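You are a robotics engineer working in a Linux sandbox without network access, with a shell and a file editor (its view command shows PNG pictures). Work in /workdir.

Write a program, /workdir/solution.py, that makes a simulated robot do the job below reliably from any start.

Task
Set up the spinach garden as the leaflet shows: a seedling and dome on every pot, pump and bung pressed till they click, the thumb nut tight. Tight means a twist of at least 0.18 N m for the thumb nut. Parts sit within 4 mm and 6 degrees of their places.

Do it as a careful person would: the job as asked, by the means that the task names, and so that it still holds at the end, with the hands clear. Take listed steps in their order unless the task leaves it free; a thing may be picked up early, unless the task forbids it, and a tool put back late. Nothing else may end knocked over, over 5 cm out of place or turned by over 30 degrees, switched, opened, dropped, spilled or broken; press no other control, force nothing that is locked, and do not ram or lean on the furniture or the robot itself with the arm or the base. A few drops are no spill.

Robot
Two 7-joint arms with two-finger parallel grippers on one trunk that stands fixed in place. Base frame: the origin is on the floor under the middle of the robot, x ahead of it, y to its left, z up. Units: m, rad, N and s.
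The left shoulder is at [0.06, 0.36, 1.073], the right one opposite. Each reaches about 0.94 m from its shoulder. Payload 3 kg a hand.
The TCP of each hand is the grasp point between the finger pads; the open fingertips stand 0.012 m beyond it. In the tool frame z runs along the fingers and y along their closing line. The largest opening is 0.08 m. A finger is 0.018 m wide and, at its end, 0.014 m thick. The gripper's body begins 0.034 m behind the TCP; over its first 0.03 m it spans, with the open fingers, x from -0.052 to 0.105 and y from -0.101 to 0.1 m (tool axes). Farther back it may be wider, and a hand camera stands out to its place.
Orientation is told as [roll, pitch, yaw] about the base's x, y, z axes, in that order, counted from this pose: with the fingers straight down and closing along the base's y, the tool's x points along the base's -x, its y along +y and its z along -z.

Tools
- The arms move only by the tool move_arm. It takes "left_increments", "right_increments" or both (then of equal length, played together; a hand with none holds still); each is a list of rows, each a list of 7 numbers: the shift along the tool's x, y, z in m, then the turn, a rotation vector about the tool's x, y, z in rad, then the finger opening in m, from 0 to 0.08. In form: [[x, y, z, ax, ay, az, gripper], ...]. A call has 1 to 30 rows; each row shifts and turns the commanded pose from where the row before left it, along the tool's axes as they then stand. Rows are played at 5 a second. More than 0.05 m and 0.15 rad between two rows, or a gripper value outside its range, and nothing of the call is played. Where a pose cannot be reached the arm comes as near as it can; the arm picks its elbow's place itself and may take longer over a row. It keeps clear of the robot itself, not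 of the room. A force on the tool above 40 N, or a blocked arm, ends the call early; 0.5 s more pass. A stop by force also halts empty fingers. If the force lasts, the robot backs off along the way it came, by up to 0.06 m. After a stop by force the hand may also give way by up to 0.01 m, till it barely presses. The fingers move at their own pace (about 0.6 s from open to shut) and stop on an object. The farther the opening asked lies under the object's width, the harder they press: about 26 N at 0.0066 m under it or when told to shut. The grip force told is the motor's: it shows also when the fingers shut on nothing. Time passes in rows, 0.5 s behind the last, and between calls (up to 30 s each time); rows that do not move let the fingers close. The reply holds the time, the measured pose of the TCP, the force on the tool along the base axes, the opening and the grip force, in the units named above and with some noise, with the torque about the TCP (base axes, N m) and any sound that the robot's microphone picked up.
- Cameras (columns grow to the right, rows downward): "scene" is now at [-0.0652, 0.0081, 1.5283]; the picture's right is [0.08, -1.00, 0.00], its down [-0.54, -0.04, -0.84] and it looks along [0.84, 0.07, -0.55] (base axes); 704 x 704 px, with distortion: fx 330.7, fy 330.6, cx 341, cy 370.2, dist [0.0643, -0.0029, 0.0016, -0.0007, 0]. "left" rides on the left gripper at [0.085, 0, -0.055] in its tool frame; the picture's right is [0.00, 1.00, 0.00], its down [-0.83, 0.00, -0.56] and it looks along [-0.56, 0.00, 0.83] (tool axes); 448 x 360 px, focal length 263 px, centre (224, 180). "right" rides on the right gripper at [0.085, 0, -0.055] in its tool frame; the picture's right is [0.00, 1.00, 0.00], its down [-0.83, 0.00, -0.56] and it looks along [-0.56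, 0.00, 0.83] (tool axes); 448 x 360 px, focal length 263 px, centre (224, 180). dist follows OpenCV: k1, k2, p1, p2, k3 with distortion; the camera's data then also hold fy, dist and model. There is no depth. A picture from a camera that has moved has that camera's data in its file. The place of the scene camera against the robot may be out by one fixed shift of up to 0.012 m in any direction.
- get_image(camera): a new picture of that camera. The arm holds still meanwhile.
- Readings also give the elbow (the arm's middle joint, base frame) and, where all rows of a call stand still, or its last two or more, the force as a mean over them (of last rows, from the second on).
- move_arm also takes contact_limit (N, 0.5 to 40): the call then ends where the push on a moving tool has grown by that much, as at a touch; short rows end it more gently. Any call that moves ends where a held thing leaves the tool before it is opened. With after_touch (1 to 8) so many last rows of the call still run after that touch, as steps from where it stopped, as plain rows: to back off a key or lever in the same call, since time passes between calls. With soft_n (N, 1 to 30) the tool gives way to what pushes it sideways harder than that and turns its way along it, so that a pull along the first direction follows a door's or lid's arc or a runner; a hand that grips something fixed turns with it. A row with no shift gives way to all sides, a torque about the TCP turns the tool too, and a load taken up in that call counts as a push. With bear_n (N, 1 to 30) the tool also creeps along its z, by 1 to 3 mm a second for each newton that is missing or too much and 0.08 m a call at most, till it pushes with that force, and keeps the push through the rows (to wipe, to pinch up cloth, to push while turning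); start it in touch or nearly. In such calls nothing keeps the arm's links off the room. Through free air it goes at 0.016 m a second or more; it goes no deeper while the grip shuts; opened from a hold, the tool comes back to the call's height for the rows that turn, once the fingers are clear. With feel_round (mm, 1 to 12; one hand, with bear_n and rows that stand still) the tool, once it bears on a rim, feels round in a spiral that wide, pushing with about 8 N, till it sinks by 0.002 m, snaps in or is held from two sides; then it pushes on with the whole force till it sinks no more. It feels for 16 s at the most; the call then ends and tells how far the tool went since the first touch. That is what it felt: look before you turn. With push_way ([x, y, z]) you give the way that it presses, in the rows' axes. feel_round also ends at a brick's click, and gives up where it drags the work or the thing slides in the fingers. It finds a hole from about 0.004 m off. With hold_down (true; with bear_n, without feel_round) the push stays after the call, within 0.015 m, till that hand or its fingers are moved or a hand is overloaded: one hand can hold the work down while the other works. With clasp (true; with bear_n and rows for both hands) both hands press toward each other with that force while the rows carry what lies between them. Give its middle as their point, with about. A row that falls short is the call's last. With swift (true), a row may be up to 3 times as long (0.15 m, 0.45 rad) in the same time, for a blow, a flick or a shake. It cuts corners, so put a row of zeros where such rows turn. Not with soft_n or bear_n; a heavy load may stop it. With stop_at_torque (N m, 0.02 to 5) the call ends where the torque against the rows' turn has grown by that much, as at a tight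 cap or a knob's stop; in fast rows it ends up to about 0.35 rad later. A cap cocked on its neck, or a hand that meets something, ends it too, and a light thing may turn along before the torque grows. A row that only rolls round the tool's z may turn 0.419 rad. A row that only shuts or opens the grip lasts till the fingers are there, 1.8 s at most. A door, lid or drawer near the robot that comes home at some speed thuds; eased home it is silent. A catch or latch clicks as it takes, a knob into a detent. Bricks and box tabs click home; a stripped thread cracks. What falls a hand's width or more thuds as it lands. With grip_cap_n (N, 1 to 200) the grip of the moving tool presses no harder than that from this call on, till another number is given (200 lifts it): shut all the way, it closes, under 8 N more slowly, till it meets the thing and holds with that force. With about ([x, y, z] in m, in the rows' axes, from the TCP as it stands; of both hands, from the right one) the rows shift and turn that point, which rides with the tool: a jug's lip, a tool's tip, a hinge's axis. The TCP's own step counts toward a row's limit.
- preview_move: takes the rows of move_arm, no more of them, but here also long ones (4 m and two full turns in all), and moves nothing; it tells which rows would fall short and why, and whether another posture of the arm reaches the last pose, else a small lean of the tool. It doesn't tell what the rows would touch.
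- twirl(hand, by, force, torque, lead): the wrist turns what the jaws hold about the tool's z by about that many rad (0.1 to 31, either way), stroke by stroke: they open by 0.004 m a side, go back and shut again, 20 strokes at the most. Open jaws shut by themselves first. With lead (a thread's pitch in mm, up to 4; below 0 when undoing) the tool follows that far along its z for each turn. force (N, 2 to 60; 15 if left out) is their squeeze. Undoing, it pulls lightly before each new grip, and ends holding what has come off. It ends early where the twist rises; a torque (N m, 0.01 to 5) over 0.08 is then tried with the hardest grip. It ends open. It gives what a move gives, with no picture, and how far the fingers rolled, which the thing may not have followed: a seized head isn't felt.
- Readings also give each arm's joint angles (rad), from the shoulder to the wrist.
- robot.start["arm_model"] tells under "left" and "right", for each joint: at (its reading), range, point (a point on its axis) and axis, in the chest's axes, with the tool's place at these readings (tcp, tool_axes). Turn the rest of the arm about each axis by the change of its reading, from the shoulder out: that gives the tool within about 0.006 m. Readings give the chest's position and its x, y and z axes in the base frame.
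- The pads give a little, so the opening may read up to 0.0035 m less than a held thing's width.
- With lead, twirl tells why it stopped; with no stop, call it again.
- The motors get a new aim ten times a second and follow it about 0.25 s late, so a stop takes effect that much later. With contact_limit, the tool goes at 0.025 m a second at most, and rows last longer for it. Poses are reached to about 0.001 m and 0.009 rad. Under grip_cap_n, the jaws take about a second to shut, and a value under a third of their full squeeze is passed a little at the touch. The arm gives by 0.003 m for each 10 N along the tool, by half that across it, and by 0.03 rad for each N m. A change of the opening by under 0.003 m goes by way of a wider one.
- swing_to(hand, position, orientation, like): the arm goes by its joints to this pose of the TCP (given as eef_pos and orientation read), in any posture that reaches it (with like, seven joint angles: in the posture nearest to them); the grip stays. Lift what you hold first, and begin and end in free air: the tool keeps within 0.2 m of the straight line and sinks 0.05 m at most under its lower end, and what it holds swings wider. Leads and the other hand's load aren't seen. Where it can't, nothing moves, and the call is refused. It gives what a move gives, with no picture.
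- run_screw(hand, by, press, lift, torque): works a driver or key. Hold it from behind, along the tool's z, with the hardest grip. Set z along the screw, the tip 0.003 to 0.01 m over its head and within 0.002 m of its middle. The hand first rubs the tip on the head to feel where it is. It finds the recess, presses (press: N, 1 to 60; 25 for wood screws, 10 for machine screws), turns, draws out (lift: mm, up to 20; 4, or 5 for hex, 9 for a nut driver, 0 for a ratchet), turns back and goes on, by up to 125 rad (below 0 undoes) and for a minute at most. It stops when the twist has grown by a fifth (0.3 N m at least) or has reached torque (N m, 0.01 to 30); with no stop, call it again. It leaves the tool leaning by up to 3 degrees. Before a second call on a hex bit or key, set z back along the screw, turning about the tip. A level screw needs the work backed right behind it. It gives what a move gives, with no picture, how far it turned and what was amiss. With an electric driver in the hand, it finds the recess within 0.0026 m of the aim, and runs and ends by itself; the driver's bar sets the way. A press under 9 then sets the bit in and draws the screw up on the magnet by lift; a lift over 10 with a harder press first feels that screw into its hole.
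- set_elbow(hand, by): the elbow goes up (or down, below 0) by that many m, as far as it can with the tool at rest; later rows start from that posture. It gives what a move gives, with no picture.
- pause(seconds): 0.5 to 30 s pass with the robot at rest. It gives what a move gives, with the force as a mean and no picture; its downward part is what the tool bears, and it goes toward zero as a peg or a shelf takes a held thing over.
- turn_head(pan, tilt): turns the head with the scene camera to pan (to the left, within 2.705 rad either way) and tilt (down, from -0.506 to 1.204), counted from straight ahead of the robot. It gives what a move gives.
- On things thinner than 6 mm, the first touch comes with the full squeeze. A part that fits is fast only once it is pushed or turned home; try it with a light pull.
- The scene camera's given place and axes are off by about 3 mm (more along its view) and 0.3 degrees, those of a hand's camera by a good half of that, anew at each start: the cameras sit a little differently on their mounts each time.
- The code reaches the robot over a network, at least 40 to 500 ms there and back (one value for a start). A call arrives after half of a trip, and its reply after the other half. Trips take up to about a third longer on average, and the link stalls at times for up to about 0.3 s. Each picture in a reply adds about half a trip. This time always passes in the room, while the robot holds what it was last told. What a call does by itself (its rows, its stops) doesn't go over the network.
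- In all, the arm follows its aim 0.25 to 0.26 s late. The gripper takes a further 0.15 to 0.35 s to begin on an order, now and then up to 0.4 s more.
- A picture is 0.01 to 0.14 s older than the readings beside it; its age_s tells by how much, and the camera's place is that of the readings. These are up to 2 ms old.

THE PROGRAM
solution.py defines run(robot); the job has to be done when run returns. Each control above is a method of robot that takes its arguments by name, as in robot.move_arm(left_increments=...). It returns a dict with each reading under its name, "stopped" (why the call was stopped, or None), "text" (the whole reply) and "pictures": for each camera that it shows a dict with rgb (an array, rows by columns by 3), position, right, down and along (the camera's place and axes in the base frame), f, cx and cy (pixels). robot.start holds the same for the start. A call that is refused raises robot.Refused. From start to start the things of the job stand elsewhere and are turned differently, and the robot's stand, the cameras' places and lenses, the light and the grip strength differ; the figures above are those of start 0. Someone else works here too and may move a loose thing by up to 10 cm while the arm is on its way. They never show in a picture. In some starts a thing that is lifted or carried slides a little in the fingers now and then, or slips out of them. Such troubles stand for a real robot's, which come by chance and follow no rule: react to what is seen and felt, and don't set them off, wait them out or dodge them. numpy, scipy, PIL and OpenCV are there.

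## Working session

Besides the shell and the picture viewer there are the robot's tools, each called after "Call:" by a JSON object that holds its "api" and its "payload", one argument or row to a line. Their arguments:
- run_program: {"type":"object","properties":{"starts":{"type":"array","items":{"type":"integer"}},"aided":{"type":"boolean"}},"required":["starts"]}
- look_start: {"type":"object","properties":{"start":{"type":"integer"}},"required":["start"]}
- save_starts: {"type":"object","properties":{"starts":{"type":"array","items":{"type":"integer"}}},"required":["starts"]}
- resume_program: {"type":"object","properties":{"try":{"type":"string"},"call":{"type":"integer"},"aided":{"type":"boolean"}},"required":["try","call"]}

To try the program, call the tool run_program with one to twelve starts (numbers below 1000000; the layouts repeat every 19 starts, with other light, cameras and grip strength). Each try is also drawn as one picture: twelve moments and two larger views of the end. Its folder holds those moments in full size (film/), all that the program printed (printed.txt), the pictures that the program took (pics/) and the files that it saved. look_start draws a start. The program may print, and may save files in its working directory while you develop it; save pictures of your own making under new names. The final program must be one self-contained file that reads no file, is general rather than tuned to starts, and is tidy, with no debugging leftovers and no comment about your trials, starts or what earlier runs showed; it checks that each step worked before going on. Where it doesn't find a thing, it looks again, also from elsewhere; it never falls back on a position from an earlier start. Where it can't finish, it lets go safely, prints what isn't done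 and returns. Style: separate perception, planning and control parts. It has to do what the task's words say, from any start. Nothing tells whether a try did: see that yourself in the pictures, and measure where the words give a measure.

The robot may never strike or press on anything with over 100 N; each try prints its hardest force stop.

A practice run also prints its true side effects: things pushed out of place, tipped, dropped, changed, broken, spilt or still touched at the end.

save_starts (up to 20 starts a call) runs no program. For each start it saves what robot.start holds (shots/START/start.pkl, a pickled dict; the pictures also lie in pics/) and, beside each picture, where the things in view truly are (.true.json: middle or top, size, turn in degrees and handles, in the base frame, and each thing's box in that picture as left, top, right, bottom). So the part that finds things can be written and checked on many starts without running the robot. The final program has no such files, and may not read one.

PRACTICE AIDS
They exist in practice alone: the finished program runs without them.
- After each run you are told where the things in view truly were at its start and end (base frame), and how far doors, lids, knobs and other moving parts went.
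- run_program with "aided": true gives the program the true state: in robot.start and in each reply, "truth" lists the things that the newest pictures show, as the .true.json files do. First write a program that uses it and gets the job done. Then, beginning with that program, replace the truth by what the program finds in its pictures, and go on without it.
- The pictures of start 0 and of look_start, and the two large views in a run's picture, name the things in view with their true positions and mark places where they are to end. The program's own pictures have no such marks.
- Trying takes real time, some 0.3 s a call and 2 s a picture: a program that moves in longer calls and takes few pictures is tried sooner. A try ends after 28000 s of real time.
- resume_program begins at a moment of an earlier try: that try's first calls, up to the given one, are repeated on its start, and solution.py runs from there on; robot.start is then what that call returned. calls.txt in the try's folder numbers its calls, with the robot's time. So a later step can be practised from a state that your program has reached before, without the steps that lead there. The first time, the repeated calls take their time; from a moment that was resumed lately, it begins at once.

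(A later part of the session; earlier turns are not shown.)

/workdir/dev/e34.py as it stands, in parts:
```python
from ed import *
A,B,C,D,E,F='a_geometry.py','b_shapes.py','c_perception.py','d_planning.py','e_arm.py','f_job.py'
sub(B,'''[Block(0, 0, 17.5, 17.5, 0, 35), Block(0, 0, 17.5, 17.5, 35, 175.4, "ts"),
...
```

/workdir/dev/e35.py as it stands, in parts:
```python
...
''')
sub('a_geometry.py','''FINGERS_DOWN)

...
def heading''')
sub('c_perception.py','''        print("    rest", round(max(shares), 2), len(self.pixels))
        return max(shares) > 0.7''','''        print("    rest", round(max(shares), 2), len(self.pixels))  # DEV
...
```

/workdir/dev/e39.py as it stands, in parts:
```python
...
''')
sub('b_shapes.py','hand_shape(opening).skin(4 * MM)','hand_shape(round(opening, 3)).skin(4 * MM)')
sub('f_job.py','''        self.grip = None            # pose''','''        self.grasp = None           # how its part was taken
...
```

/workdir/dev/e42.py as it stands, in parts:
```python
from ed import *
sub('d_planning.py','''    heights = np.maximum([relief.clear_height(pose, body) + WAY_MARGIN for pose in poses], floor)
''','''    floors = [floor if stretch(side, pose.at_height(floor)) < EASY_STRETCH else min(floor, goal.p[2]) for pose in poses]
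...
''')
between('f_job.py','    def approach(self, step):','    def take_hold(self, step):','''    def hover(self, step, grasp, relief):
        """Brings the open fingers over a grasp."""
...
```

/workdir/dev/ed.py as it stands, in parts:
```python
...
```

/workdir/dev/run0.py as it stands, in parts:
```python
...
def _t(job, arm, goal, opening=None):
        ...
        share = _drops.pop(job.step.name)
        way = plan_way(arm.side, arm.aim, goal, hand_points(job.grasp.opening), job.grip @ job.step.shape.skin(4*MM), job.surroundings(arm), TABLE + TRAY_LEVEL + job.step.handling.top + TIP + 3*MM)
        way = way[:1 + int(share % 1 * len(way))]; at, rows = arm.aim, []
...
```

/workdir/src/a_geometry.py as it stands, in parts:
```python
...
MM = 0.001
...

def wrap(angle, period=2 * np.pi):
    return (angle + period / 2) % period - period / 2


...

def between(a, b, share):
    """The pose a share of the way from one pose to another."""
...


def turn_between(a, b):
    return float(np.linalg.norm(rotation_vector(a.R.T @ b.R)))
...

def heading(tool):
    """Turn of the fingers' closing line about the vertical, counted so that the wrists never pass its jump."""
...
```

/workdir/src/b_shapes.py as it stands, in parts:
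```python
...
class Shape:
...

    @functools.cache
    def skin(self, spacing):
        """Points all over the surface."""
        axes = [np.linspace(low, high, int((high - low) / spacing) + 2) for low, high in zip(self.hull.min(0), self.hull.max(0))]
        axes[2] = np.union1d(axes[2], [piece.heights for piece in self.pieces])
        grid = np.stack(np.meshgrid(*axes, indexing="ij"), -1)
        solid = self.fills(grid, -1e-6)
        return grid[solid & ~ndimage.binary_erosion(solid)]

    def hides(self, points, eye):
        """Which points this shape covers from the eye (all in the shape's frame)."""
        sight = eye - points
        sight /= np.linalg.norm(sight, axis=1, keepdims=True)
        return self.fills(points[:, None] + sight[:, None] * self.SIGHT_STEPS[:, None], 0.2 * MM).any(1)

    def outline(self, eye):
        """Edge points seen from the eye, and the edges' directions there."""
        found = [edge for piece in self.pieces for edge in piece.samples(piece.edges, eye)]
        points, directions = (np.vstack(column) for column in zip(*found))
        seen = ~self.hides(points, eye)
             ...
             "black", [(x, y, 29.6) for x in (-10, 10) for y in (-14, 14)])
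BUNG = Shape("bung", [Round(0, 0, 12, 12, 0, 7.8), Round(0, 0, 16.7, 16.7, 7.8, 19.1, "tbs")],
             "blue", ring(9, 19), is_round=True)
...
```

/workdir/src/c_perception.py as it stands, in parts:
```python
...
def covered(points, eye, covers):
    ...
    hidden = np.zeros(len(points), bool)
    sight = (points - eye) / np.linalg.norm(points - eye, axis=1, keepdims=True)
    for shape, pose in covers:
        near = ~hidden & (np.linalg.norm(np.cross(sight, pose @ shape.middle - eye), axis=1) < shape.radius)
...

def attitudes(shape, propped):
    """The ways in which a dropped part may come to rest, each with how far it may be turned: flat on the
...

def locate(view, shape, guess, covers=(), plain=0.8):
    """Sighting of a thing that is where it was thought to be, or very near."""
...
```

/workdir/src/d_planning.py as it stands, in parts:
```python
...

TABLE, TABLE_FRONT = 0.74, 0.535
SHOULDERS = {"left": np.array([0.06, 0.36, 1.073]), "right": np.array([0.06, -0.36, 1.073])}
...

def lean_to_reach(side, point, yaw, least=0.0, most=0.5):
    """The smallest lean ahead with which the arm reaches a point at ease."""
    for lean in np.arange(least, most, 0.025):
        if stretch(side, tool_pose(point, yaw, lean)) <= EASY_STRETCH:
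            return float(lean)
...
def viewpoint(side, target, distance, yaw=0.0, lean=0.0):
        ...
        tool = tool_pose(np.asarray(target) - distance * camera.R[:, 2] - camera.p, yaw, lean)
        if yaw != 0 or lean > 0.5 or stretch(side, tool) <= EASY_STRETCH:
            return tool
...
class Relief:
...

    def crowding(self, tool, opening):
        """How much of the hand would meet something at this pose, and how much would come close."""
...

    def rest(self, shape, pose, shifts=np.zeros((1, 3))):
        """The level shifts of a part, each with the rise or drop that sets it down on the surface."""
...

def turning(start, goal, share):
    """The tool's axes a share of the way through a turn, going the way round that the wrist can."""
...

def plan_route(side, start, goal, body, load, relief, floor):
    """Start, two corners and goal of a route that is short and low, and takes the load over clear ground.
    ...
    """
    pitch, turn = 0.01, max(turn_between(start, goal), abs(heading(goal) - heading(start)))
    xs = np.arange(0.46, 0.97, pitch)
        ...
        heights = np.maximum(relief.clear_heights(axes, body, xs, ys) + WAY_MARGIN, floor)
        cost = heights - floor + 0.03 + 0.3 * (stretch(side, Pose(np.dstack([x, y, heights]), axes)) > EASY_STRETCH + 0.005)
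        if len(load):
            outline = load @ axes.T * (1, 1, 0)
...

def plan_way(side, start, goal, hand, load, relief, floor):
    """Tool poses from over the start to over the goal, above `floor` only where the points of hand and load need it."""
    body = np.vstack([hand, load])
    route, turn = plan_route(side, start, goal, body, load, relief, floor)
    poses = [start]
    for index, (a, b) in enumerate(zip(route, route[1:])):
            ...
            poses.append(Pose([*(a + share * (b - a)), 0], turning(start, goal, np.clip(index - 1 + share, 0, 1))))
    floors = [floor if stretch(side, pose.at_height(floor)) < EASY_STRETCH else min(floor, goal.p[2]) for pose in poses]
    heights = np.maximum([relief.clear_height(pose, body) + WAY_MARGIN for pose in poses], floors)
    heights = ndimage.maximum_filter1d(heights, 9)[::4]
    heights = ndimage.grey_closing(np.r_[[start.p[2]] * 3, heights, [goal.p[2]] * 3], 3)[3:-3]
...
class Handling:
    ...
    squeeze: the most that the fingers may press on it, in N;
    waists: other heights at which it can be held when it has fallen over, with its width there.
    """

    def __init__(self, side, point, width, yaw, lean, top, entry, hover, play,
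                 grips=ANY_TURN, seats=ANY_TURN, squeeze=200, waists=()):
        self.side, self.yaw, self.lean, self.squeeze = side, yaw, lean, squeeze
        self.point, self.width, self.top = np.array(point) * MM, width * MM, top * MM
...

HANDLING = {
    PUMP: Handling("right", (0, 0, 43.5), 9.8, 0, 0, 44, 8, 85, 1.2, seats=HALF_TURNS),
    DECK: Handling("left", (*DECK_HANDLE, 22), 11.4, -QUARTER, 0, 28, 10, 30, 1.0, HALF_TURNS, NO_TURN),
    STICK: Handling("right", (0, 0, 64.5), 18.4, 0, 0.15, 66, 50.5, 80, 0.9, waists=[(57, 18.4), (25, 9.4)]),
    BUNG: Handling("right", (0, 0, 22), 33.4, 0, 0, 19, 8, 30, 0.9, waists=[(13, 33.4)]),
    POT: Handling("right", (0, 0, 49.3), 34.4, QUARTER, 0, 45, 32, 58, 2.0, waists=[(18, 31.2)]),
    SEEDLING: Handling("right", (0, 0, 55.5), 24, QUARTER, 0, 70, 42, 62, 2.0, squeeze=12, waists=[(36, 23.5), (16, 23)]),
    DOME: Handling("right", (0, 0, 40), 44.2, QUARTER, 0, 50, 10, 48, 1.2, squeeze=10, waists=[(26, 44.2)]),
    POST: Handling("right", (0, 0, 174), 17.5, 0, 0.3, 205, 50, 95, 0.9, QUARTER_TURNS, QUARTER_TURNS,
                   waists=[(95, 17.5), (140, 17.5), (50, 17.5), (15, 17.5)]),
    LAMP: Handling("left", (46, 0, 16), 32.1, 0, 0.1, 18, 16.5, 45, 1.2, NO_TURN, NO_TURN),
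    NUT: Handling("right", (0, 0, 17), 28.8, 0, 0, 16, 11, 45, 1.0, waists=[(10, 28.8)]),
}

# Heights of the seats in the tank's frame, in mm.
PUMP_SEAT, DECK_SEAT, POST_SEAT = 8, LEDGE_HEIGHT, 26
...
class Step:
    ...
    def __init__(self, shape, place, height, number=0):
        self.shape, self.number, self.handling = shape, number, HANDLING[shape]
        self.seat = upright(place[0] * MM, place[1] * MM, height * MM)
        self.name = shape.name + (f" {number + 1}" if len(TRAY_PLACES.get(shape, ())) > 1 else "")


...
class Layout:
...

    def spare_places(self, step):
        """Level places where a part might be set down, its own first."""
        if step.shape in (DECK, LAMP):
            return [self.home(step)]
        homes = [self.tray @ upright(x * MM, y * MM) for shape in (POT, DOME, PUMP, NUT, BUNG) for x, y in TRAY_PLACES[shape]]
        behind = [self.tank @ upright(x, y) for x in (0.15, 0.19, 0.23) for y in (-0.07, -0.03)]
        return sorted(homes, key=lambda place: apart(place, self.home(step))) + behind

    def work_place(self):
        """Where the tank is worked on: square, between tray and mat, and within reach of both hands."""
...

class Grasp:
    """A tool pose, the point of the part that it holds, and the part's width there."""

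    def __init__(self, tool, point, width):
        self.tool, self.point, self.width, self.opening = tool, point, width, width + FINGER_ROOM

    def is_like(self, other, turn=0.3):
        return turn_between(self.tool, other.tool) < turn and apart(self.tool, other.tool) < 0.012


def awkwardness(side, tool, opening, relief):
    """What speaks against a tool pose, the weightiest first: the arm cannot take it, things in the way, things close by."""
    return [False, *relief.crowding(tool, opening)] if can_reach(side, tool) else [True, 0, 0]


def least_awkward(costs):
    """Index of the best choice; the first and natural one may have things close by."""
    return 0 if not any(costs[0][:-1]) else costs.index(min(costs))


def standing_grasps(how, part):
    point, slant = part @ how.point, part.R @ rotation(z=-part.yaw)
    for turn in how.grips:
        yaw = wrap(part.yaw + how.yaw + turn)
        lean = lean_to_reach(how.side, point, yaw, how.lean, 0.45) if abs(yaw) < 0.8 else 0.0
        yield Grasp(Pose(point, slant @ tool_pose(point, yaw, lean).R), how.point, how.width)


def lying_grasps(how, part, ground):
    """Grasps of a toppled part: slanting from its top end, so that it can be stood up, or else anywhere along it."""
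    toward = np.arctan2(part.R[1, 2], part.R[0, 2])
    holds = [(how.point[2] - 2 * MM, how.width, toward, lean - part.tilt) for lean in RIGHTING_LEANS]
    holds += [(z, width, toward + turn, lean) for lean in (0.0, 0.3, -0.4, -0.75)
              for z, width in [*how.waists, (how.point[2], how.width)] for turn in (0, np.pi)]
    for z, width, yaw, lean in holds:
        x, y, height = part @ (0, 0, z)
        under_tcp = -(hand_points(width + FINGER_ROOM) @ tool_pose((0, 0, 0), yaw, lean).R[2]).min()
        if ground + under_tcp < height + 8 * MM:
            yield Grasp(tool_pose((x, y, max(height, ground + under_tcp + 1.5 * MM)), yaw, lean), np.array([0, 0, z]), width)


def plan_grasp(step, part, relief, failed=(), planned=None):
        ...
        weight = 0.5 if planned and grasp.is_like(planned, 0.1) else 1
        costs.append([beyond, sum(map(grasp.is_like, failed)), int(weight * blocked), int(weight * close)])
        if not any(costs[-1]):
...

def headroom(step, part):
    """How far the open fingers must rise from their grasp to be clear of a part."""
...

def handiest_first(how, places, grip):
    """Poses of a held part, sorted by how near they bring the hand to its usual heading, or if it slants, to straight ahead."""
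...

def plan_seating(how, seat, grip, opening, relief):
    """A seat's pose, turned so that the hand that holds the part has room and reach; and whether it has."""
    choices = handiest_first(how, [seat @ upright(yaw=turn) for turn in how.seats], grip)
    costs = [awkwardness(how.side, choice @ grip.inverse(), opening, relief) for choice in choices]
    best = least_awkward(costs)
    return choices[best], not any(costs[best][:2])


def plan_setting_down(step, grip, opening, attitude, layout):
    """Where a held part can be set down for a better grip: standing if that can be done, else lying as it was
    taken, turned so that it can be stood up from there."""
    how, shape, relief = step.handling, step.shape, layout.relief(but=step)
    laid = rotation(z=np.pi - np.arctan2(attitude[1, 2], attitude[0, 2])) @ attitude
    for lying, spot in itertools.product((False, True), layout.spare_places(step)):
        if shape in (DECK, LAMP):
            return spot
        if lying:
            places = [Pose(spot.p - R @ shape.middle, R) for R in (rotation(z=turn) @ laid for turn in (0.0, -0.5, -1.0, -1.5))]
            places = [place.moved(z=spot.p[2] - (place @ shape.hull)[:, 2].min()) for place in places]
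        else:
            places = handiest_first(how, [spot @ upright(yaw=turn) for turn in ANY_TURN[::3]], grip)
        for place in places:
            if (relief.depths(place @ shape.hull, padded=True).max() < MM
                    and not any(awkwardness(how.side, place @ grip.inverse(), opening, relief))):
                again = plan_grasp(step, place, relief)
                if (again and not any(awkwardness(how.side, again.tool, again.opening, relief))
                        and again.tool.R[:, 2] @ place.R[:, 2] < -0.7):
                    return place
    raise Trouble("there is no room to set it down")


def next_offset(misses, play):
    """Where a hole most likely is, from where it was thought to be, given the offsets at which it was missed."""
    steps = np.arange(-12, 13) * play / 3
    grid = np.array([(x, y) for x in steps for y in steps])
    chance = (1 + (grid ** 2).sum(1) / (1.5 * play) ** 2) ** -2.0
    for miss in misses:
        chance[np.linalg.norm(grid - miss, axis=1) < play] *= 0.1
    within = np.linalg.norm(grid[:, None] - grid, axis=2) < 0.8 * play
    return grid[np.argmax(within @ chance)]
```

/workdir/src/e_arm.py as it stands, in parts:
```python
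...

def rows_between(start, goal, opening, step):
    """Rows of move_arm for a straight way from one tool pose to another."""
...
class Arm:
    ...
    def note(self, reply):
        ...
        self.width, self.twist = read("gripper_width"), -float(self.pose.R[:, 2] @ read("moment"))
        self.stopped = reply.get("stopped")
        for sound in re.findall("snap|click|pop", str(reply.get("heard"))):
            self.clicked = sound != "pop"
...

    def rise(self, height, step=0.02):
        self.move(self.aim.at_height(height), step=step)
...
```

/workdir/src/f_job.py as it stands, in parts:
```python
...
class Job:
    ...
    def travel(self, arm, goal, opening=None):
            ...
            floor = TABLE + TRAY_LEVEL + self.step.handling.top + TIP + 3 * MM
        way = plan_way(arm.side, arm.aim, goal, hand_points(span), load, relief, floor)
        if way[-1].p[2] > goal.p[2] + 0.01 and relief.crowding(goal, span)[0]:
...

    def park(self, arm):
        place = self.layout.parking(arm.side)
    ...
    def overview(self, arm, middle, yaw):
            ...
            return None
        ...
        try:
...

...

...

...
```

```bash
cd /workdir; cp -r src src_old4; python3 -c "
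import pickle
m=pickle.load(open('shots/0/start.pkl','rb'))['arm_model'];print(m['left']['range'][4:])"; cd dev; cat > e43.py <<'EOF'
from ed import *
sub('a_geometry.py','''def wrap(angle''','''def unit(vectors):
    return vectors / np.linalg.norm(vectors, axis=-1, keepdims=True)


def wrap(angle''')
between('a_geometry.py','def between(a, b, share):','def turn_between','')
between('a_geometry.py','def heading(tool):',None,'''def tool_angles(tool):
    """Heading, pitch and roll of a tool; the heading is counted so that the wrists never pass its jump."""
    yaw, pitch, roll = Rotation.from_matrix(tool.R @ FINGERS_DOWN).as_euler("ZYX")
    return np.array([wrap(yaw - 0.9) + 0.9, pitch, roll])


def heading(tool):
    return float(tool_angles(tool)[0])


def turning(start, goal, share):
    """The tool's axes a share of the way through a turn."""
    angles = (1 - share) * tool_angles(start) + share * tool_angles(goal)
    return Rotation.from_euler("ZYX", angles).as_matrix() @ FINGERS_DOWN
''')
sub('b_shapes.py','''        sight = eye - points
        sight /= np.linalg.norm(sight, axis=1, keepdims=True)
''','''        sight = unit(eye - points)
''')
sub('b_shapes.py','Round(0, 0, 12, 12, 0, 7.8), Round(0, 0, 16.7','Round(0, 0, 12, 12, 0, 7.8, "b"), Round(0, 0, 16.7')
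between('b_shapes.py','@functools.cache\ndef hand_shape',None,'''@functools.cache
def hand_shape(opening, spare=0):
    """The gripper with its camera in the tool frame; all but the fingers wider by `spare` mm each side."""
    half = opening / MM / 2
    fingers = [Block(0, side * (half + out), depth, width, low, high) for side in (-1, 1)
               for out, depth, width, low, high in ((7, 18, 14, -7, 12), (14, 20, 20, -20, -7), (22, 20, 22, -34, -20))]
    body = [Block(x, 0, depth + 2 * spare, width + 2 * spare, low, high) for x, depth, width, low, high in (
        (0, 44, 204, -105, -34), (-41, 24, 38, -84, -44), (88, 36, 32, -82, -44), (50, 60, 16, -95, -62))]
    return Shape("hand", fingers + body + [Round(0, 0, 88, 88, -150, -105), Round(0, 0, 55, 55, -250, -150)])


def hand_points(opening, spare=0):
    return hand_shape(round(opening, 3), spare).skin(4 * MM)


# A joint of the wrist, about its middle.
KNUCKLE = 0.06 * np.array([np.array(point) / MM * (np.sqrt(1 - z * z), np.sqrt(1 - z * z), 1) * MM
                           for z in np.linspace(-0.98, 0.6, 10) for point in ring(1, z, 24)])
''')
sub('b_shapes.py','''KNUCKLE = 0.06 * np.array([np.array(point) / MM * (np.sqrt(1 - z * z), np.sqrt(1 - z * z), 1) * MM
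                           for z in np.linspace(-0.98, 0.6, 10) for point in ring(1, z, 24)])
''','''KNUCKLE = 0.06 * np.vstack([ring(np.sin(a), -np.cos(a), 24) for a in np.linspace(0.15, 2.4, 10)])
''')
sub('c_perception.py','''    sight = (points - eye) / np.linalg.norm(points - eye, axis=1, keepdims=True)
''','''    sight = unit(points - eye)
''')
between('d_planning.py','TABLE, TABLE_FRONT','def lean_to_reach','''TABLE, TABLE_FRONT, WALL = 0.74, 0.535, -0.565
SHOULDERS = {"left": np.array([0.06, 0.36, 1.073]), "right": np.array([0.06, -0.36, 1.073])}
UPPER_ARM, FOREARM, FOREARM_KINK = 0.3266, 0.3928, 0.2116
WRIST_DEPTH, WRIST_OFFSET = 0.207, 0.088
EASY_STRETCH, FULL_STRETCH = 0.70, 0.715
TIP = 12 * MM           # from the TCP to the fingertips
FINGER_ROOM = 14 * MM   # by which the fingers open wider than a part
WAY_MARGIN = 12 * MM    # kept under hand and part on their way
MOST_LEAN = 0.8         # of a tool that takes or sets down a fallen part
TOPPLED, UPSIDE_DOWN = 0.7, 2.5     # tilts between which a part lies


class Posture:
    """An arm with its elbow on top and its tool at a pose, or at each of an array of places."""

    def __init__(self, side, tool):
        fingers, base = tool.R[:, 2], tool @ (0, 0, -WRIST_DEPTH) - SHOULDERS[side]
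        forearm = base * (1, 1, 0)
        for _ in range(3):
            hinge = unit(np.cross(forearm, fingers))
            wrist = base - WRIST_OFFSET * np.cross(fingers, hinge)
            stretch, ahead = np.linalg.norm(wrist, axis=-1, keepdims=True), unit(wrist * (1, 1, 0))
            fold = np.arccos(np.minimum((stretch ** 2 + FOREARM ** 2 - UPPER_ARM ** 2) / (2 * stretch * FOREARM), 1))
            slope = np.arcsin(wrist[..., 2:] / stretch) - fold - FOREARM_KINK
            forearm = np.cos(slope) * ahead + np.sin(slope) * (0, 0, 1)
        self.stretch, self.sideways = stretch[..., 0], np.cross((0, 0, 1), ahead)
        self.wrist, self.forearm, self.hinge = wrist + SHOULDERS[side], forearm, hinge
        self.twist = np.arccos(np.clip((self.sideways * hinge).sum(-1), -1, 1))
        self.bend = np.arccos(forearm @ fingers)
        self.roll = wrap(np.arctan2(np.cross(hinge, tool.R[:, 1]) @ fingers, hinge @ tool.R[:, 1]) + 0.8) - 0.8

    def is_sound(self, stretch):
        """Whether the joints are within their ranges, and the wrist far from straight, where it would flip over."""
        return (self.stretch <= stretch) & (self.twist < 1.4) & (self.bend > 0.33) & (-3.45 < self.roll) & (self.roll < 1.95)

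    def wrist_points(self):
        fork = self.wrist + 0.08 * self.hinge
        return np.vstack([KNUCKLE + middle for middle in (self.wrist, fork, fork - 0.1 * self.forearm)])


def can_reach(side, tool):
    """Whether an arm can take a pose, with its hand clear of the wall."""
    return bool(Posture(side, tool).is_sound(FULL_STRETCH) and (tool @ hand_shape(WIDE_OPEN).hull)[:, 1].min() > WALL)


def arm_points(side, tool, opening, spare=0):
    """Points of the hand and the wrist in the frame of a tool at this pose."""
    return np.vstack([hand_points(opening, spare), tool.inverse() @ Posture(side, tool).wrist_points()])


''')
sub('d_planning.py','if stretch(side, tool_pose(point, yaw, lean)) <= EASY_STRETCH','if Posture(side, tool_pose(point, yaw, lean)).stretch <= EASY_STRETCH')
sub('d_planning.py','or stretch(side, tool) <= EASY_STRETCH','or Posture(side, tool).stretch <= EASY_STRETCH')
between('d_planning.py','    def crowding(self','    def rest(self','''    def crowding(self, side, tool, opening):
        """How much of the hand would meet something at this pose, and how much would come close."""
        points = tool @ arm_points(side, tool, opening)
        return [int((self.depths(points, padded) > 0).sum()) for padded in (False, True)]

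''')
between('d_planning.py','def turning(start','def plan_route','')
sub('d_planning.py','max(turn_between(start, goal), abs(heading(goal) - heading(start)))','np.linalg.norm(tool_angles(goal) - tool_angles(start))')
sub('d_planning.py','''        cost = heights - floor + 0.03 + 0.3 * (stretch(side, Pose(np.dstack([x, y, heights]), axes)) > EASY_STRETCH + 0.005)
''','''        cost = heights - floor + 0.03 + 1.0 * (y + (body @ axes[1]).min() < WALL)
        cost += 0.5 * ~Posture(side, Pose(np.dstack([x, y, heights]), axes)).is_sound(EASY_STRETCH + 0.005)
''')
sub('d_planning.py','''def plan_way(side, start, goal, hand, load, relief, floor):''','''def plan_way(side, start, goal, opening, load, relief, floor):''')
sub('d_planning.py','''    body = np.vstack([hand, load])
    route, turn = plan_route(side, start, goal, body, load, relief, floor)
''','''    route, turn = plan_route(side, start, goal, np.vstack([hand_points(opening, 8), load]), load, relief, floor)
''')
sub('d_planning.py','''    floors = [floor if stretch(side, pose.at_height(floor)) < EASY_STRETCH else min(floor, goal.p[2]) for pose in poses]
    heights = np.maximum([relief.clear_height(pose, body) + WAY_MARGIN for pose in poses], floors)
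''','''    heights = []
    for pose in poses:
        pose = pose.at_height(floor)
        needed = relief.clear_height(pose, np.vstack([arm_points(side, pose, opening, 8), load])) + WAY_MARGIN
        heights.append(max(needed, floor if Posture(side, pose).stretch < EASY_STRETCH else min(floor, goal.p[2])))
''')
sub('d_planning.py','''    waists: other heights at which it can be held when it has fallen over, with its width there.
''','''    waists: heights at which it can be held when it has fallen over;
    wobble: the tilt from which it rights itself, in rad; None if it does not stand by itself.
''')
sub('d_planning.py','squeeze=200, waists=()):','squeeze=200, waists=(), wobble=None):')
sub('d_planning.py','self.side, self.yaw, self.lean, self.squeeze = side, yaw, lean, squeeze','self.side, self.yaw, self.lean, self.squeeze, self.wobble = side, yaw, lean, squeeze, wobble')
between('d_planning.py','HANDLING = {','# Heights of the seats','''HANDLING = {
    PUMP: Handling("right", (0, 0, 43.5), 9.8, 0, 0, 44, 8, 85, 1.2, seats=HALF_TURNS, waists=[24, 15], wobble=0.35),
    DECK: Handling("left", (*DECK_HANDLE, 22), 11.4, -QUARTER, 0, 28, 10, 30, 1.0, HALF_TURNS, NO_TURN),
    STICK: Handling("right", (0, 0, 64.5), 18.4, 0, 0.15, 66, 50.5, 80, 0.9, waists=[62, 57, 25]),
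    BUNG: Handling("right", (0, 0, 22), 33.4, 0, 0, 19, 8, 30, 0.9, waists=[18, 13], wobble=0.35),
    POT: Handling("right", (0, 0, 49.3), 34.4, QUARTER, 0, 45, 32, 58, 2.0, waists=[19, 14, 8], wobble=0.2),
    SEEDLING: Handling("right", (0, 0, 55.5), 24, QUARTER, 0, 70, 42, 62, 2.0, squeeze=12, waists=[44, 30, 14], wobble=0.1),
    DOME: Handling("right", (0, 0, 40), 44.2, QUARTER, 0, 50, 10, 48, 1.2, squeeze=10, waists=[36, 24, 12], wobble=0.3),
    POST: Handling("right", (0, 0, 174), 17.5, 0, 0.3, 205, 50, 95, 0.9, QUARTER_TURNS, QUARTER_TURNS,
                   waists=[168, 130, 95, 50, 15]),
    LAMP: Handling("left", (46, 0, 16), 32.1, 0, 0.1, 18, 16.5, 45, 1.2, NO_TURN, NO_TURN),
    NUT: Handling("right", (0, 0, 17), 28.8, 0, 0, 16, 11, 45, 1.0, waists=[15, 10], wobble=0.3),
}

''')
between('d_planning.py','    def spare_places(self','    def work_place','''    def spare_places(self, step):
        """Level places where a part might be set down, the nearest to its own first."""
        homes = [self.tray @ upright(x * MM, y * MM) for x in (10, 135, 203) for y in TRAY_COLUMNS]
        behind = [self.tank @ upright(x, y) for x in (0.16, 0.2) for y in (-0.07, -0.02, 0.03)]
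        return sorted(homes, key=lambda place: apart(place, self.home(step))) + behind

''')
between('d_planning.py','class Grasp:','def headroom(','''class Grasp:
    """A tool pose, the point of the part that it holds, the part's width there, and the opening that goes round it."""

    def __init__(self, tool, point, width, room=FINGER_ROOM):
        self.tool, self.point, self.width, self.opening = tool, point, width, width + room

    def is_like(self, other, turn=0.3):
        return turn_between(self.tool, other.tool) < turn and apart(self.tool, other.tool) < 0.012


def awkwardness(side, tool, opening, relief):
    """What speaks against a tool pose, the weightiest first: the arm cannot take it, things in the way, things close by."""
    return [False, *relief.crowding(side, tool, opening)] if can_reach(side, tool) else [True, 0, 0]


def least_awkward(costs):
    """Index of the best choice; the first and natural one may have things close by."""
    return 0 if not any(costs[0][:-1]) else costs.index(min(costs))


def slant_of(grip):
    """The lean that has to be taken from a tool to have its part upright."""
    return float(np.arctan2(grip.R[0, 2], -grip.R[2, 2]))


def standing_grasps(how, part):
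    point, slant = part @ how.point, part.R @ rotation(z=-part.yaw)
    for room, turn in itertools.product((FINGER_ROOM, FINGER_ROOM / 2), how.grips):
        yaw = wrap(part.yaw + how.yaw + turn)
        lean = lean_to_reach(how.side, point, yaw, how.lean, 0.45) if abs(yaw) < 0.8 else 0.0
        yield Grasp(Pose(point, slant @ tool_pose(point, yaw, lean).R), how.point, how.width, room)


def fallen_grasps(step, part, relief):
    """Grasps across a toppled part, first those that come most from its top end, so that it can be stood up."""
    how, skin = step.handling, step.shape.skin(1.4 * MM)
    toward = np.arctan2(part.R[1, 2], part.R[0, 2])
    yaws = ANY_TURN[::2] if part.tilt > UPSIDE_DOWN else (toward, toward + np.pi)
    tools = [tool_pose((0, 0, 0), yaw, lean) for yaw in yaws for lean in (-MOST_LEAN, -0.6, -0.3, 0.0, 0.25, 0.45)]
    tools.sort(key=lambda tool: round(tool.R[:, 2] @ part.R[:, 2], 2))
    for room, tool, z in itertools.product((FINGER_ROOM, FINGER_ROOM / 2), tools, how.waists):
        point = np.array([0, 0, z])
        waist = skin[np.abs(skin[:, 2] - min(z, how.top - 3 * MM)) < 1.5 * MM]
        width, tool = np.ptp(waist @ part.R.T @ tool.R[:, 1]) + 0.5 * MM, Pose(part @ point, tool.R)
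        rise = relief.depths(tool @ hand_points(width + room)).max() + 1.5 * MM
        tool = tool.moved(z=np.clip(rise, 0, 7 * MM))
        if not hand_shape(round(width + 2 * MM, 3)).fills(tool.inverse() @ part @ skin[::3], 0).any():
            yield Grasp(tool, point, width, room)


def plan_grasp(step, part, relief, failed=(), planned=None):
    """A grasp of a part from a side that is free, and unlike those that failed; None if it is out of reach.

    One that was planned before is kept unless another is much better.
    """
    how, choices, costs = step.handling, [], []
    for grasp in standing_grasps(how, part) if part.tilt < TOPPLED else fallen_grasps(step, part, relief):
        beyond, blocked, close = awkwardness(how.side, grasp.tool, grasp.opening, relief)
        weight = 0.5 if planned and grasp.is_like(planned, 0.1) else 1
        choices.append(grasp)
        costs.append([beyond, sum(map(grasp.is_like, failed)), int(weight * blocked), int(weight * close / 10)])
        if not any(costs[-1]):
            break
    return choices[least_awkward(costs)] if costs and not min(costs)[0] else None


''')
between('d_planning.py','def handiest_first','def next_offset','''def plan_seating(how, seat, grip, opening, relief):
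    """A seat's pose, turned so that the hand that holds the part has room and reach; and whether it has."""
    choices = sorted((seat @ upright(yaw=turn) for turn in how.seats),
                     key=lambda place: abs(heading(place @ grip.inverse()) - how.yaw))
    costs = [awkwardness(how.side, choice @ grip.inverse(), opening, relief) for choice in choices]
    best = least_awkward(costs)
    return choices[best], not any(costs[best][:2]) and abs(slant_of(grip)) < MOST_LEAN + 0.05


def resting_leans(step, grip):
    """Leans of the tool at which its part can be let go, each with the lean that it would have once the part has
    settled: standing if that can be done, else lying."""
    how, slant = step.handling, slant_of(grip)
    ways = [(np.copysign(lying_tilt(step.shape), slant) - slant, 0.3)]
    ways = [(-slant, how.wobble)] * (how.wobble is not None) + ways
    return [(lean, settled) for settled, wobble in ways
            for lean in dict.fromkeys(settled - np.clip(settled, -play, play) for play in (0, wobble / 2, wobble))
            if abs(lean) < MOST_LEAN + 0.05]


def plan_setting_down(step, grip, layout, failed=()):
    """Where a held part can be set down so that it gets a better grip from there: its pose as it touches down,
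    and once it has settled."""
    how, shape, relief = step.handling, step.shape, layout.relief(but=step)
    if shape in (DECK, LAMP):
        return layout.home(step), layout.home(step)

    def on(spot, yaw, lean):
        R = tool_pose((0, 0, 0), yaw, lean).R @ grip.R
        return Pose(spot.p - R @ shape.middle, R).at_height(spot.p[2] - (shape.hull @ R[2]).min())

    def is_free(tool, opening):
        return not any(awkwardness(how.side, tool, opening, relief)) and not any(map(Grasp(tool, None, 0).is_like, failed))

    yaws = sorted(np.arange(-4, 9) * np.pi / 8, key=lambda yaw: abs(yaw - QUARTER))
    for (lean, settled), spot, yaw in itertools.product(resting_leans(step, grip), layout.spare_places(step), yaws):
        place, rest = on(spot, yaw, lean), on(spot, yaw, settled)
        if relief.depths(rest @ shape.hull, padded=True).max() < MM and is_free(place @ grip.inverse(), step.girth + FINGER_ROOM):
            again = plan_grasp(step, rest, relief)
            if (again and is_free(again.tool, again.opening)
                    and abs(slant_of(again.tool.inverse() @ rest)) < MOST_LEAN + (how.wobble or 0) / 2):
                return place, rest
    raise Trouble("there is no room to set it down")


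''')
sub('d_planning.py','''        self.seat = upright(place[0] * MM, place[1] * MM, height * MM)
''','''        self.seat = upright(place[0] * MM, place[1] * MM, height * MM)
        self.girth = self.handling.width if shape in (DECK, LAMP) else np.ptp(shape.hull[:, 1])
''')
between('c_perception.py','def attitudes(','def locate(','''def lying_tilt(shape):
    return QUARTER - {POT: 0.27, STICK: 0.09}.get(shape, 0)


def attitudes(shape, rare):
    """The ways in which a dropped part may come to rest, each with how far it may be turned: upright or on its
    side, or else the rare ones: propped up on something, or upside down."""
    if shape in (DECK, LAMP):
        slants = [(x, 0) for x in (-0.33, -0.15, 0.15, 0.33)] + [(0, y) for y in (-0.45, -0.2, 0.2, 0.45)]
        return [(rotation(x, y), 0.4) for x, y in slants] if rare else [(rotation(), 0.9)]
    if rare:
        tilts = (0.2, 0.45, 0.9, 1.15, 1.35, 1.8) if shape is POST else (0.45, 1.0, 2.0)
        return [(rotation(y=np.pi), 0)] * (shape in (POT, DOME, BUNG, NUT)) + [(rotation(y=tilt), np.pi) for tilt in tilts]
    sides = [rotation(y=lying_tilt(shape))] + [rotation(x=QUARTER)] * (shape is PUMP)
    return [(rotation(), 0 if shape.is_round else QUARTER)] + [(side, np.pi) for side in sides]


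''')
EOF
python3 e43.py; cat t8.py
```

```text
[[-2.86234, 2.86234], [-0.57596, 3.12414], [-3.64774, 2.07694]]
from load import *
import sys
steps=leaflet_steps()
LAY={}
if os.path.exists('lay.pkl'): LAY=pickle.load(open('lay.pkl','rb'))
else:
  for s in range(19):
    st=pickle.load(open(f'/workdir/shots/{s}/start.pkl','rb')); V={h:View(st['pictures'][h],.08,mount_from_fingers(st['pictures'][h],.08) or Pose()) for h in ('left','right')}
    P=[search(V[h],sh,g,.18,t)[0] for sh,h,g,t in ((TANK,"left",upright(.8,0,TABLE),.6),(TRAY,"right",upright(.66,-.3,.748),.3),(DECK,"left",upright(.72,.3,.756),.35))]
    LAY[s]=[(p.pose.p,p.pose.R,p.match,p.in_view) for p in P]
  pickle.dump(LAY,open('lay.pkl','wb'))
def layout(s):
    lay=Layout(steps,*[Pose(p,R) for p,R,_,_ in LAY[s]]); lay.tank=lay.work_place(); return lay
if __name__=='__main__':
 for n in range(19):
  lay=layout(n); out=[]
  for s in steps:
    h=s.handling; part=lay.loose[s]; R=lay.relief(but=s); g=plan_grasp(s,part,R); G=g; g=G.tool; grip=squared_grip(h,G.point,g,part)
    seat,ok=plan_seating(h,lay.tank@s.seat,grip,G.opening,R); tool=seat@grip.inverse()
    a=awkwardness(h.side,g,G.opening,R)[:2]; t1=wrap(heading(g)-part.yaw-h.yaw); t2=wrap(seat.yaw-lay.tank.yaw)
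    if any(a) or abs(t1)>.05 or abs(t2)>.05 or not ok: out.append(f"{s.name}: {t1:.2f} lean{np.arccos(-g.R[2,2]):.2f} {[int(x) for x in a]} {t2:.2f} {ok}")
    del lay.loose[s]; lay.fitted.append(s)
  print(n,[(round(m,2),round(v,2)) for _,_,m,v in LAY[n]],out)
```

```bash
cd /workdir/dev; cat > e44.py <<'EOF'
from ed import *
sub('d_planning.py','int(weight * close / 10)','int(weight * close)')
sub('e_arm.py','''        self.stopped = reply.get("stopped")
''','''        self.elbow, self.stopped = np.array(read("elbow")), reply.get("stopped")
''')
sub('e_arm.py','''    def rise(self''','''    def follow(self, way, opening=None):
        """Goes along a way, bringing the elbow back on top where a change of the tool's lean has swung it aside."""
        leg = []
        for pose in way:
            leg.append(pose)
            if pose is way[-1] or pose.R[:, 2] @ self.aim.R[:, 2] < 0.88:
                self.move(*leg, opening=opening, rest=2 * (pose is way[-1]))
                leg = []
                if abs((self.elbow - SHOULDERS[self.side]) @ Posture(self.side, self.pose).sideways) > ELBOW_PLAY:
                    self.note(self.robot.set_elbow(hand=self.side, by=0.1))

    def rise(self''')
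sub('e_arm.py','''def rows_between''','''ELBOW_PLAY = 0.08   # by which an elbow may stand beside the plane of shoulder and wrist


def rows_between''')
between('f_job.py','        way = plan_way(arm.side','    def park(self','''        way = plan_way(arm.side, arm.aim, goal, span, load, relief, floor)
        if way[-1].p[2] > goal.p[2] + 0.01 and relief.crowding(arm.side, goal, span)[0]:
            arm.follow(way, opening)
            if arm.descend((goal.p[2], 5 * MM)):
                raise Trouble("the hand met something")
            arm.play(arm.still(2))
        else:
            arm.follow([*way, goal], opening)

''')
sub('f_job.py','self.surroundings(arm).crowding(tool, WIDE_OPEN)','self.surroundings(arm).crowding(arm.side, tool, WIDE_OPEN)')
sub('f_job.py','''relief.clear_height(tool, hand_points(opening)) + WAY_MARGIN))''','''relief.clear_height(tool, arm_points(how.side, tool, opening)) + WAY_MARGIN))''')
sub('f_job.py','''        clear = max(tool.p[2] + headroom(step, part), layout.relief(but=step).clear_height(tool, hand_points(grasp.opening)))
        arm.move(tool.at_height(clear + 0.008), opening=grasp.opening, step=0.02)
''','''        clear = layout.relief(but=step).clear_height(tool, arm_points(how.side, tool, grasp.opening))
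        arm.move(tool.at_height(max(clear, tool.p[2] + headroom(step, part)) + 0.008), opening=grasp.opening, step=0.02)
''')
between('f_job.py','    def release(self','    # --- Setting in','''    def release(self, step, place, opening):
        """Opens the fingers and draws back."""
        arm = self.arms[step.handling.side]
        arm.set_fingers(opening)
        self.layout.loose[step], self.last_held = place, None
        arm.rise(arm.aim.p[2] + headroom(step, place) + 0.03)

    def set_down(self, step):
        """Puts the held part on a free place, from where it can be taken with a better grip."""
        arm = self.arms[step.handling.side]
        place, rest = plan_setting_down(step, self.grip, self.layout, self.failed)
        tool = self.holding(place, 0)
        self.failed.append(Grasp(tool, None, 0))
        self.travel(arm, tool.moved(z=0.045 if step.shape is POST else 0.025))
        if not arm.descend((tool.p[2] + 0.012, 3 * MM), (tool.p[2] - 0.008, MM), limit=2) or arm.pose.p[2] > tool.p[2] + 0.012:
            raise Trouble("it did not touch down")
        self.failed = []
        self.release(step, rest, step.girth + FINGER_ROOM)

''')
sub('f_job.py','''        self.release(step, seat)
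''','''        self.release(step, seat, max(how.opening, self.grasp.opening))
''')
sub('f_job.py','''                self.release(step, part)
''','''                self.release(step, part, self.grasp.opening)
''')
EOF
python3 e44.py; sed -i 's/hand_points(job.grasp.opening), job.grip/job.grasp.opening, job.grip/' run0.py; python3 t8.py | sed 's/\[(.*)\] //'
cat > t14.py <<'EOF'
# coverage of fallen-part recovery (geometry only)
from t8 import *
import collections
rng=np.random.default_rng(int(sys.argv[1])); N=int(sys.argv[2]); res=collections.Counter(); bad=[]
names=sys.argv[3].split(',') if sys.argv[3:] else None
def state(n,s):
    lay=layout(n)
    for o in steps[:steps.index(s)]: del lay.loose[o]; lay.fitted.append(o)
    return lay
def sample(lay,s,R,att):
    h=s.handling; part=lay.loose[s]; G=plan_grasp(s,part,R); grip=squared_grip(h,G.point,G.tool,part)
    seat,_=plan_seating(h,lay.tank@s.seat,grip,G.opening,R)
    way=plan_way(h.side,G.tool.moved(z=.015),seat.moved(z=h.hover)@grip.inverse(),G.opening,grip@s.shape.skin(4*MM),R,TABLE+TRAY_LEVEL+h.top+TIP+3*MM)
    for _ in range(300):
        p=way[rng.integers(len(way))].p+rng.normal(0,.03,3); A=rotation(z=rng.uniform(-np.pi,np.pi))@att
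        pose=Pose(p-A@s.shape.middle,A).at_height(TABLE); pts=pose@s.shape.skin(3*MM); d=R.depths(pts); pose=pose.moved(z=d.max()); pts[:,2]+=d.max()
        low=pts[pts[:,2]<pts[:,2].min()+2*MM]
        if (R.depths(low)>-9*MM).mean()>.8 and min(abs(pts[:,2].min()-TABLE-k*MM) for k in (0,8,74))<1.5*MM and p[0]>.55 and R.depths(pose@s.shape.middle[None])[0]>-(pose@s.shape.middle)[2]+pts[:,2].min()-9*MM: return pose
def solve(lay,s,R):
    h=s.handling; log=[]
    for k in range(4):
        part=lay.loose[s]; G=plan_grasp(s,part,R)
        if G is None: return 'unreachable',log
        a=awkwardness(h.side,G.tool,G.opening,R)
        grip=squared_grip(h,G.point,G.tool,part); log.append(f"g{np.round(tool_angles(G.tool)[:2],1)}z{G.point[2]*1000:.0f}")
        if a[1]:
            d=R.depths(G.tool@arm_points(h.side,G.tool,G.opening)).max()
            R2=Relief([(sh,p) for sh,p in lay.things(but=s) if apart(p,lay.tank)>.1 and sh is not GARDEN or sh is BARE_TRAY]); G2=plan_grasp(s,part,R2)
            return ('graze' if d<3*MM else 'blocked-tank' if G2 and not awkwardness(h.side,G2.tool,G2.opening,R2)[1] and part.p[2]<.8 else 'blocked-deck' if part.p[2]>.8 else 'blocked-parts'),log+[f"{d*1000:.0f}mm"]
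        if plan_seating(h,lay.tank@s.seat,grip,G.opening,R)[1]: return f'ok{k}',log
        try: pl,rest=plan_setting_down(s,grip,lay)
        except Trouble: return 'noroom',log
        log.append(f"s{np.round(tool_angles(pl@grip.inverse())[:2],1)}t{rest.tilt:.1f}"); lay.loose[s]=rest
    return 'loop',log
if __name__=='__main__':
  for i in range(N):
    c=[s for s in steps if s.shape not in (DECK,LAMP) and (not names or s.shape.name in names)]; s=c[i%len(c)]; n=int(rng.integers(19)); lay=state(n,s); R=lay.relief(but=s)
    kind=rng.choice(['lying','down'],p=[.85,.15]) if s.shape in (POT,DOME,BUNG,NUT) else 'lying'
    att=rotation(y=np.pi) if kind=='down' else rotation(x=QUARTER) if s.shape is PUMP and rng.random()<.5 else rotation(y=lying_tilt(s.shape))
    pose=sample(lay,s,R,att)
    if pose is None: continue
    lay.loose[s]=pose; t=time.time(); r,log=solve(lay,s,R); res[s.shape.name,r]+=1
    if not r.startswith('ok') or os.environ.get('V'): print(n,s.name,kind,np.round((lay.tank.inverse()@pose@s.shape.middle)*1000),round(np.arctan2(pose.R[1,2],pose.R[0,2]),1),r,*log,f"{time.time()-t:.0f}s")
  for sh in dict.fromkeys(k[0] for k in res): print(sh,{k[1]:v for k,v in sorted(res.items()) if k[0]==sh})
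EOF
time V=1 python3 t14.py 1 34
```

```text
0 ['bung: 0.39 lean0.00 [0, 50] -0.39 True']
1 ['bung: 0.39 lean0.00 [0, 54] -0.39 True']
2 ['bung: -0.59 lean0.00 [0, 51] 0.59 True']
3 ['bung: 0.59 lean0.00 [0, 59] -0.59 True']
4 ['bung: -3.14 lean0.00 [0, 40] -3.14 True']
5 ['bung: 0.39 leannan [0, 44] -0.39 True']
6 ['bung: 0.20 lean0.00 [0, 46] -0.20 True']
7 ['bung: -3.14 lean0.00 [0, 40] -3.14 True']
8 ['bung: 0.39 lean0.00 [0, 50] -0.39 True']
9 ['bung: 0.39 lean0.00 [0, 52] -0.39 True']
10 ['bung: -3.14 lean0.00 [0, 40] -3.14 True']
11 ['bung: -0.20 lean0.00 [0, 59] 0.20 True']
12 ['bung: 0.20 lean0.00 [0, 46] -0.20 True']
13 ['bung: 0.39 lean0.00 [0, 50] -0.39 True']
14 ['bung: 0.39 lean0.00 [0, 48] -0.39 True']
15 ['bung: -0.98 lean0.00 [0, 59] 0.98 True']
16 ['bung: 0.39 lean0.00 [0, 44] -0.39 True']
17 ['bung: 0.39 lean0.00 [0, 46] -0.39 True']
18 ['bung: 0.20 lean0.00 [0, 50] -0.20 True']
8 pump lying [ 26. -53.  22.] -2.1 blocked-tank g[1. 0.]z24 40mm 0s
18 level stick lying [146.  -7.   7.] 1.7 unreachable 0s
18 bung lying [  38. -103.   91.] -2.7 noroom g[ 0.4 -0.2]z18 1s
17 pot 1 lying [-9. 65. 94.] 1.1 noroom g[1.1 0. ]z19 0s
8 pot 2 lying [-16.  55.  94.] -2.1 noroom g[1. 0.]z19 0s
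4 pot 3 lying [ 17. -63.  94.] -3.1 noroom g[3.2 0. ]z19 0s
6 pot 4 lying [ -81. -202.   20.] 1.4 noroom g[1.4 0.3]z8 1s
8 seedling 1 lying [105. -53.  12.] 1.9 blocked-tank g[-1.2  0.6]z14 43mm 0s
12 seedling 2 lying [ 56. -19.  86.] 1.4 ok2 g[1.4 0.3]z44 s[2.  0.3]t1.6 g[2.  0.8]z44 s[ 0.8 -0.8]t0.0 g[2.4 0. ]z56 0s
10 seedling 3 lying [  -7. -226.   20.] 3.0 ok2 g[-0.2  0.3]z14 s[-1.2  0. ]t1.6 g[2.  0.8]z44 s[ 1.6 -0.8]t0.0 g[3.1 0. ]z56 2s
5 seedling 4 lying [  16. -119.   86.] 2.8 graze g[-0.3 -0.4]z14 1mm 0s
3 dome 1 lying [104. -97.  19.] 1.1 blocked-tank g[1.1 0. ]z36 51mm 0s
8 dome 2 lying [ 116. -184.   27.] -2.6 blocked-tank g[0.6 0.3]z12 6mm 0s
17 dome 3 lying [  92. -306.   27.] 1.5 ok0 g[1.5 0.8]z36 0s
4 dome 4 lying [ 122. -400.   27.] -2.2 ok1 g[ 1.  -0.4]z12 s[1.6 0.8]t0.0 g[0. 0.]z40 0s
11 post lying [ 139. -200.   17.] 1.6 ok1 g[1.6 0.6]z15 s[-1.6  0.6]t1.6 g[-1.6  0.8]z168 0s
15 thumb nut lying [ 177. -383.   22.] -2.4 ok0 g[3.9 0.8]z15 0s
17 pump lying [ 136. -202.   28.] 0.4 blocked-parts g[0.4 0. ]z15 4mm 0s
17 level stick lying [40. 81. 81.] -2.1 noroom g[ 1.  -0.2]z62 0s
14 bung lying [-14. -72.  91.] 0.3 noroom g[0.3 0.6]z18 0s
14 pot 1 lying [ 5. 15. 94.] 2.1 noroom g[2.1 0. ]z19 0s
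9 pot 2 lying [ -4. -35.  94.] -0.6 noroom g[-0.6  0. ]z19 0s
7 pot 3 down [ -23. -192.   30.] -0.8 noroom g[0.  0.3]z8 0s
9 pot 4 lying [ -31. -417.   27.] -1.4 blocked-tank g[ 1.7 -0.4]z8 15mm 0s
15 seedling 1 lying [ 67. -32.  86.] 2.0 noroom g[2.  0.6]z14 1s
6 seedling 2 lying [61. 10. 86.] -2.0 noroom g[-2.   0.6]z14 1s
5 seedling 3 lying [ 169. -111.   12.] -0.7 graze g[2.4 0.3]z14 2mm 0s
15 seedling 4 lying [ -16. -198.   20.] -0.9 loop g[-0.9  0.6]z14 s[-0.8  0.6]t1.6 g[-0.8  0.8]z14 s[-0.8  0.8]t1.6 g[-0.8  0.8]z14 s[-0.8  0.8]t1.6 g[-0.8  0.8]z14 s[-0.8  0.8]t1.6 1s
4 dome 1 down [203. -80.  25.] -1.2 noroom g[ 0.6 -0.4]z24 0s
12 dome 2 lying [ 129. -118.   19.] -1.4 ok0 g[-1.4  0.8]z36 0s
4 dome 3 lying [  85. -313.   27.] 2.3 ok1 g[2.3 0.6]z24 s[1.6 0.6]t1.6 g[1.6 0.8]z36 1s
8 dome 4 lying [  97. -368.   27.] 0.5 ok1 g[0.5 0.3]z36 s[1.6 0.3]t1.6 g[1.6 0.8]z36 0s
1 post lying [  86. -183.   17.] 2.6 ok1 g[2.6 0.3]z15 s[-1.6  0.3]t1.6 g[-1.6  0.8]z168 0s
2 thumb nut down [133. -49.   8.] 1.6 blocked-tank g[ 2.2 -0.2]z10 168mm 1s
pump {'blocked-parts': 1, 'blocked-tank': 1}
level stick {'noroom': 1, 'unreachable': 1}
bung {'noroom': 2}
pot {'blocked-tank': 1, 'noroom': 7}
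seedling {'blocked-tank': 1, 'graze': 2, 'loop': 1, 'noroom': 2, 'ok2': 2}
dome {'blocked-tank': 2, 'noroom': 1, 'ok0': 2, 'ok1': 3}
post {'ok1': 2}
thumb nut {'blocked-tank': 1, 'ok0': 1}/workdir/dev/t8.py:21: RuntimeWarning: invalid value encountered in arccos
  if any(a) or abs(t1)>.05 or abs(t2)>.05 or not ok: out.append(f"{s.name}: {t1:.2f} lean{np.arccos(-g.R[2,2]):.2f} {[int(x) for x in a]} {t2:.2f} {ok}")

real	0m27.320s
user	0m31.794s
sys	0m1.193s
```

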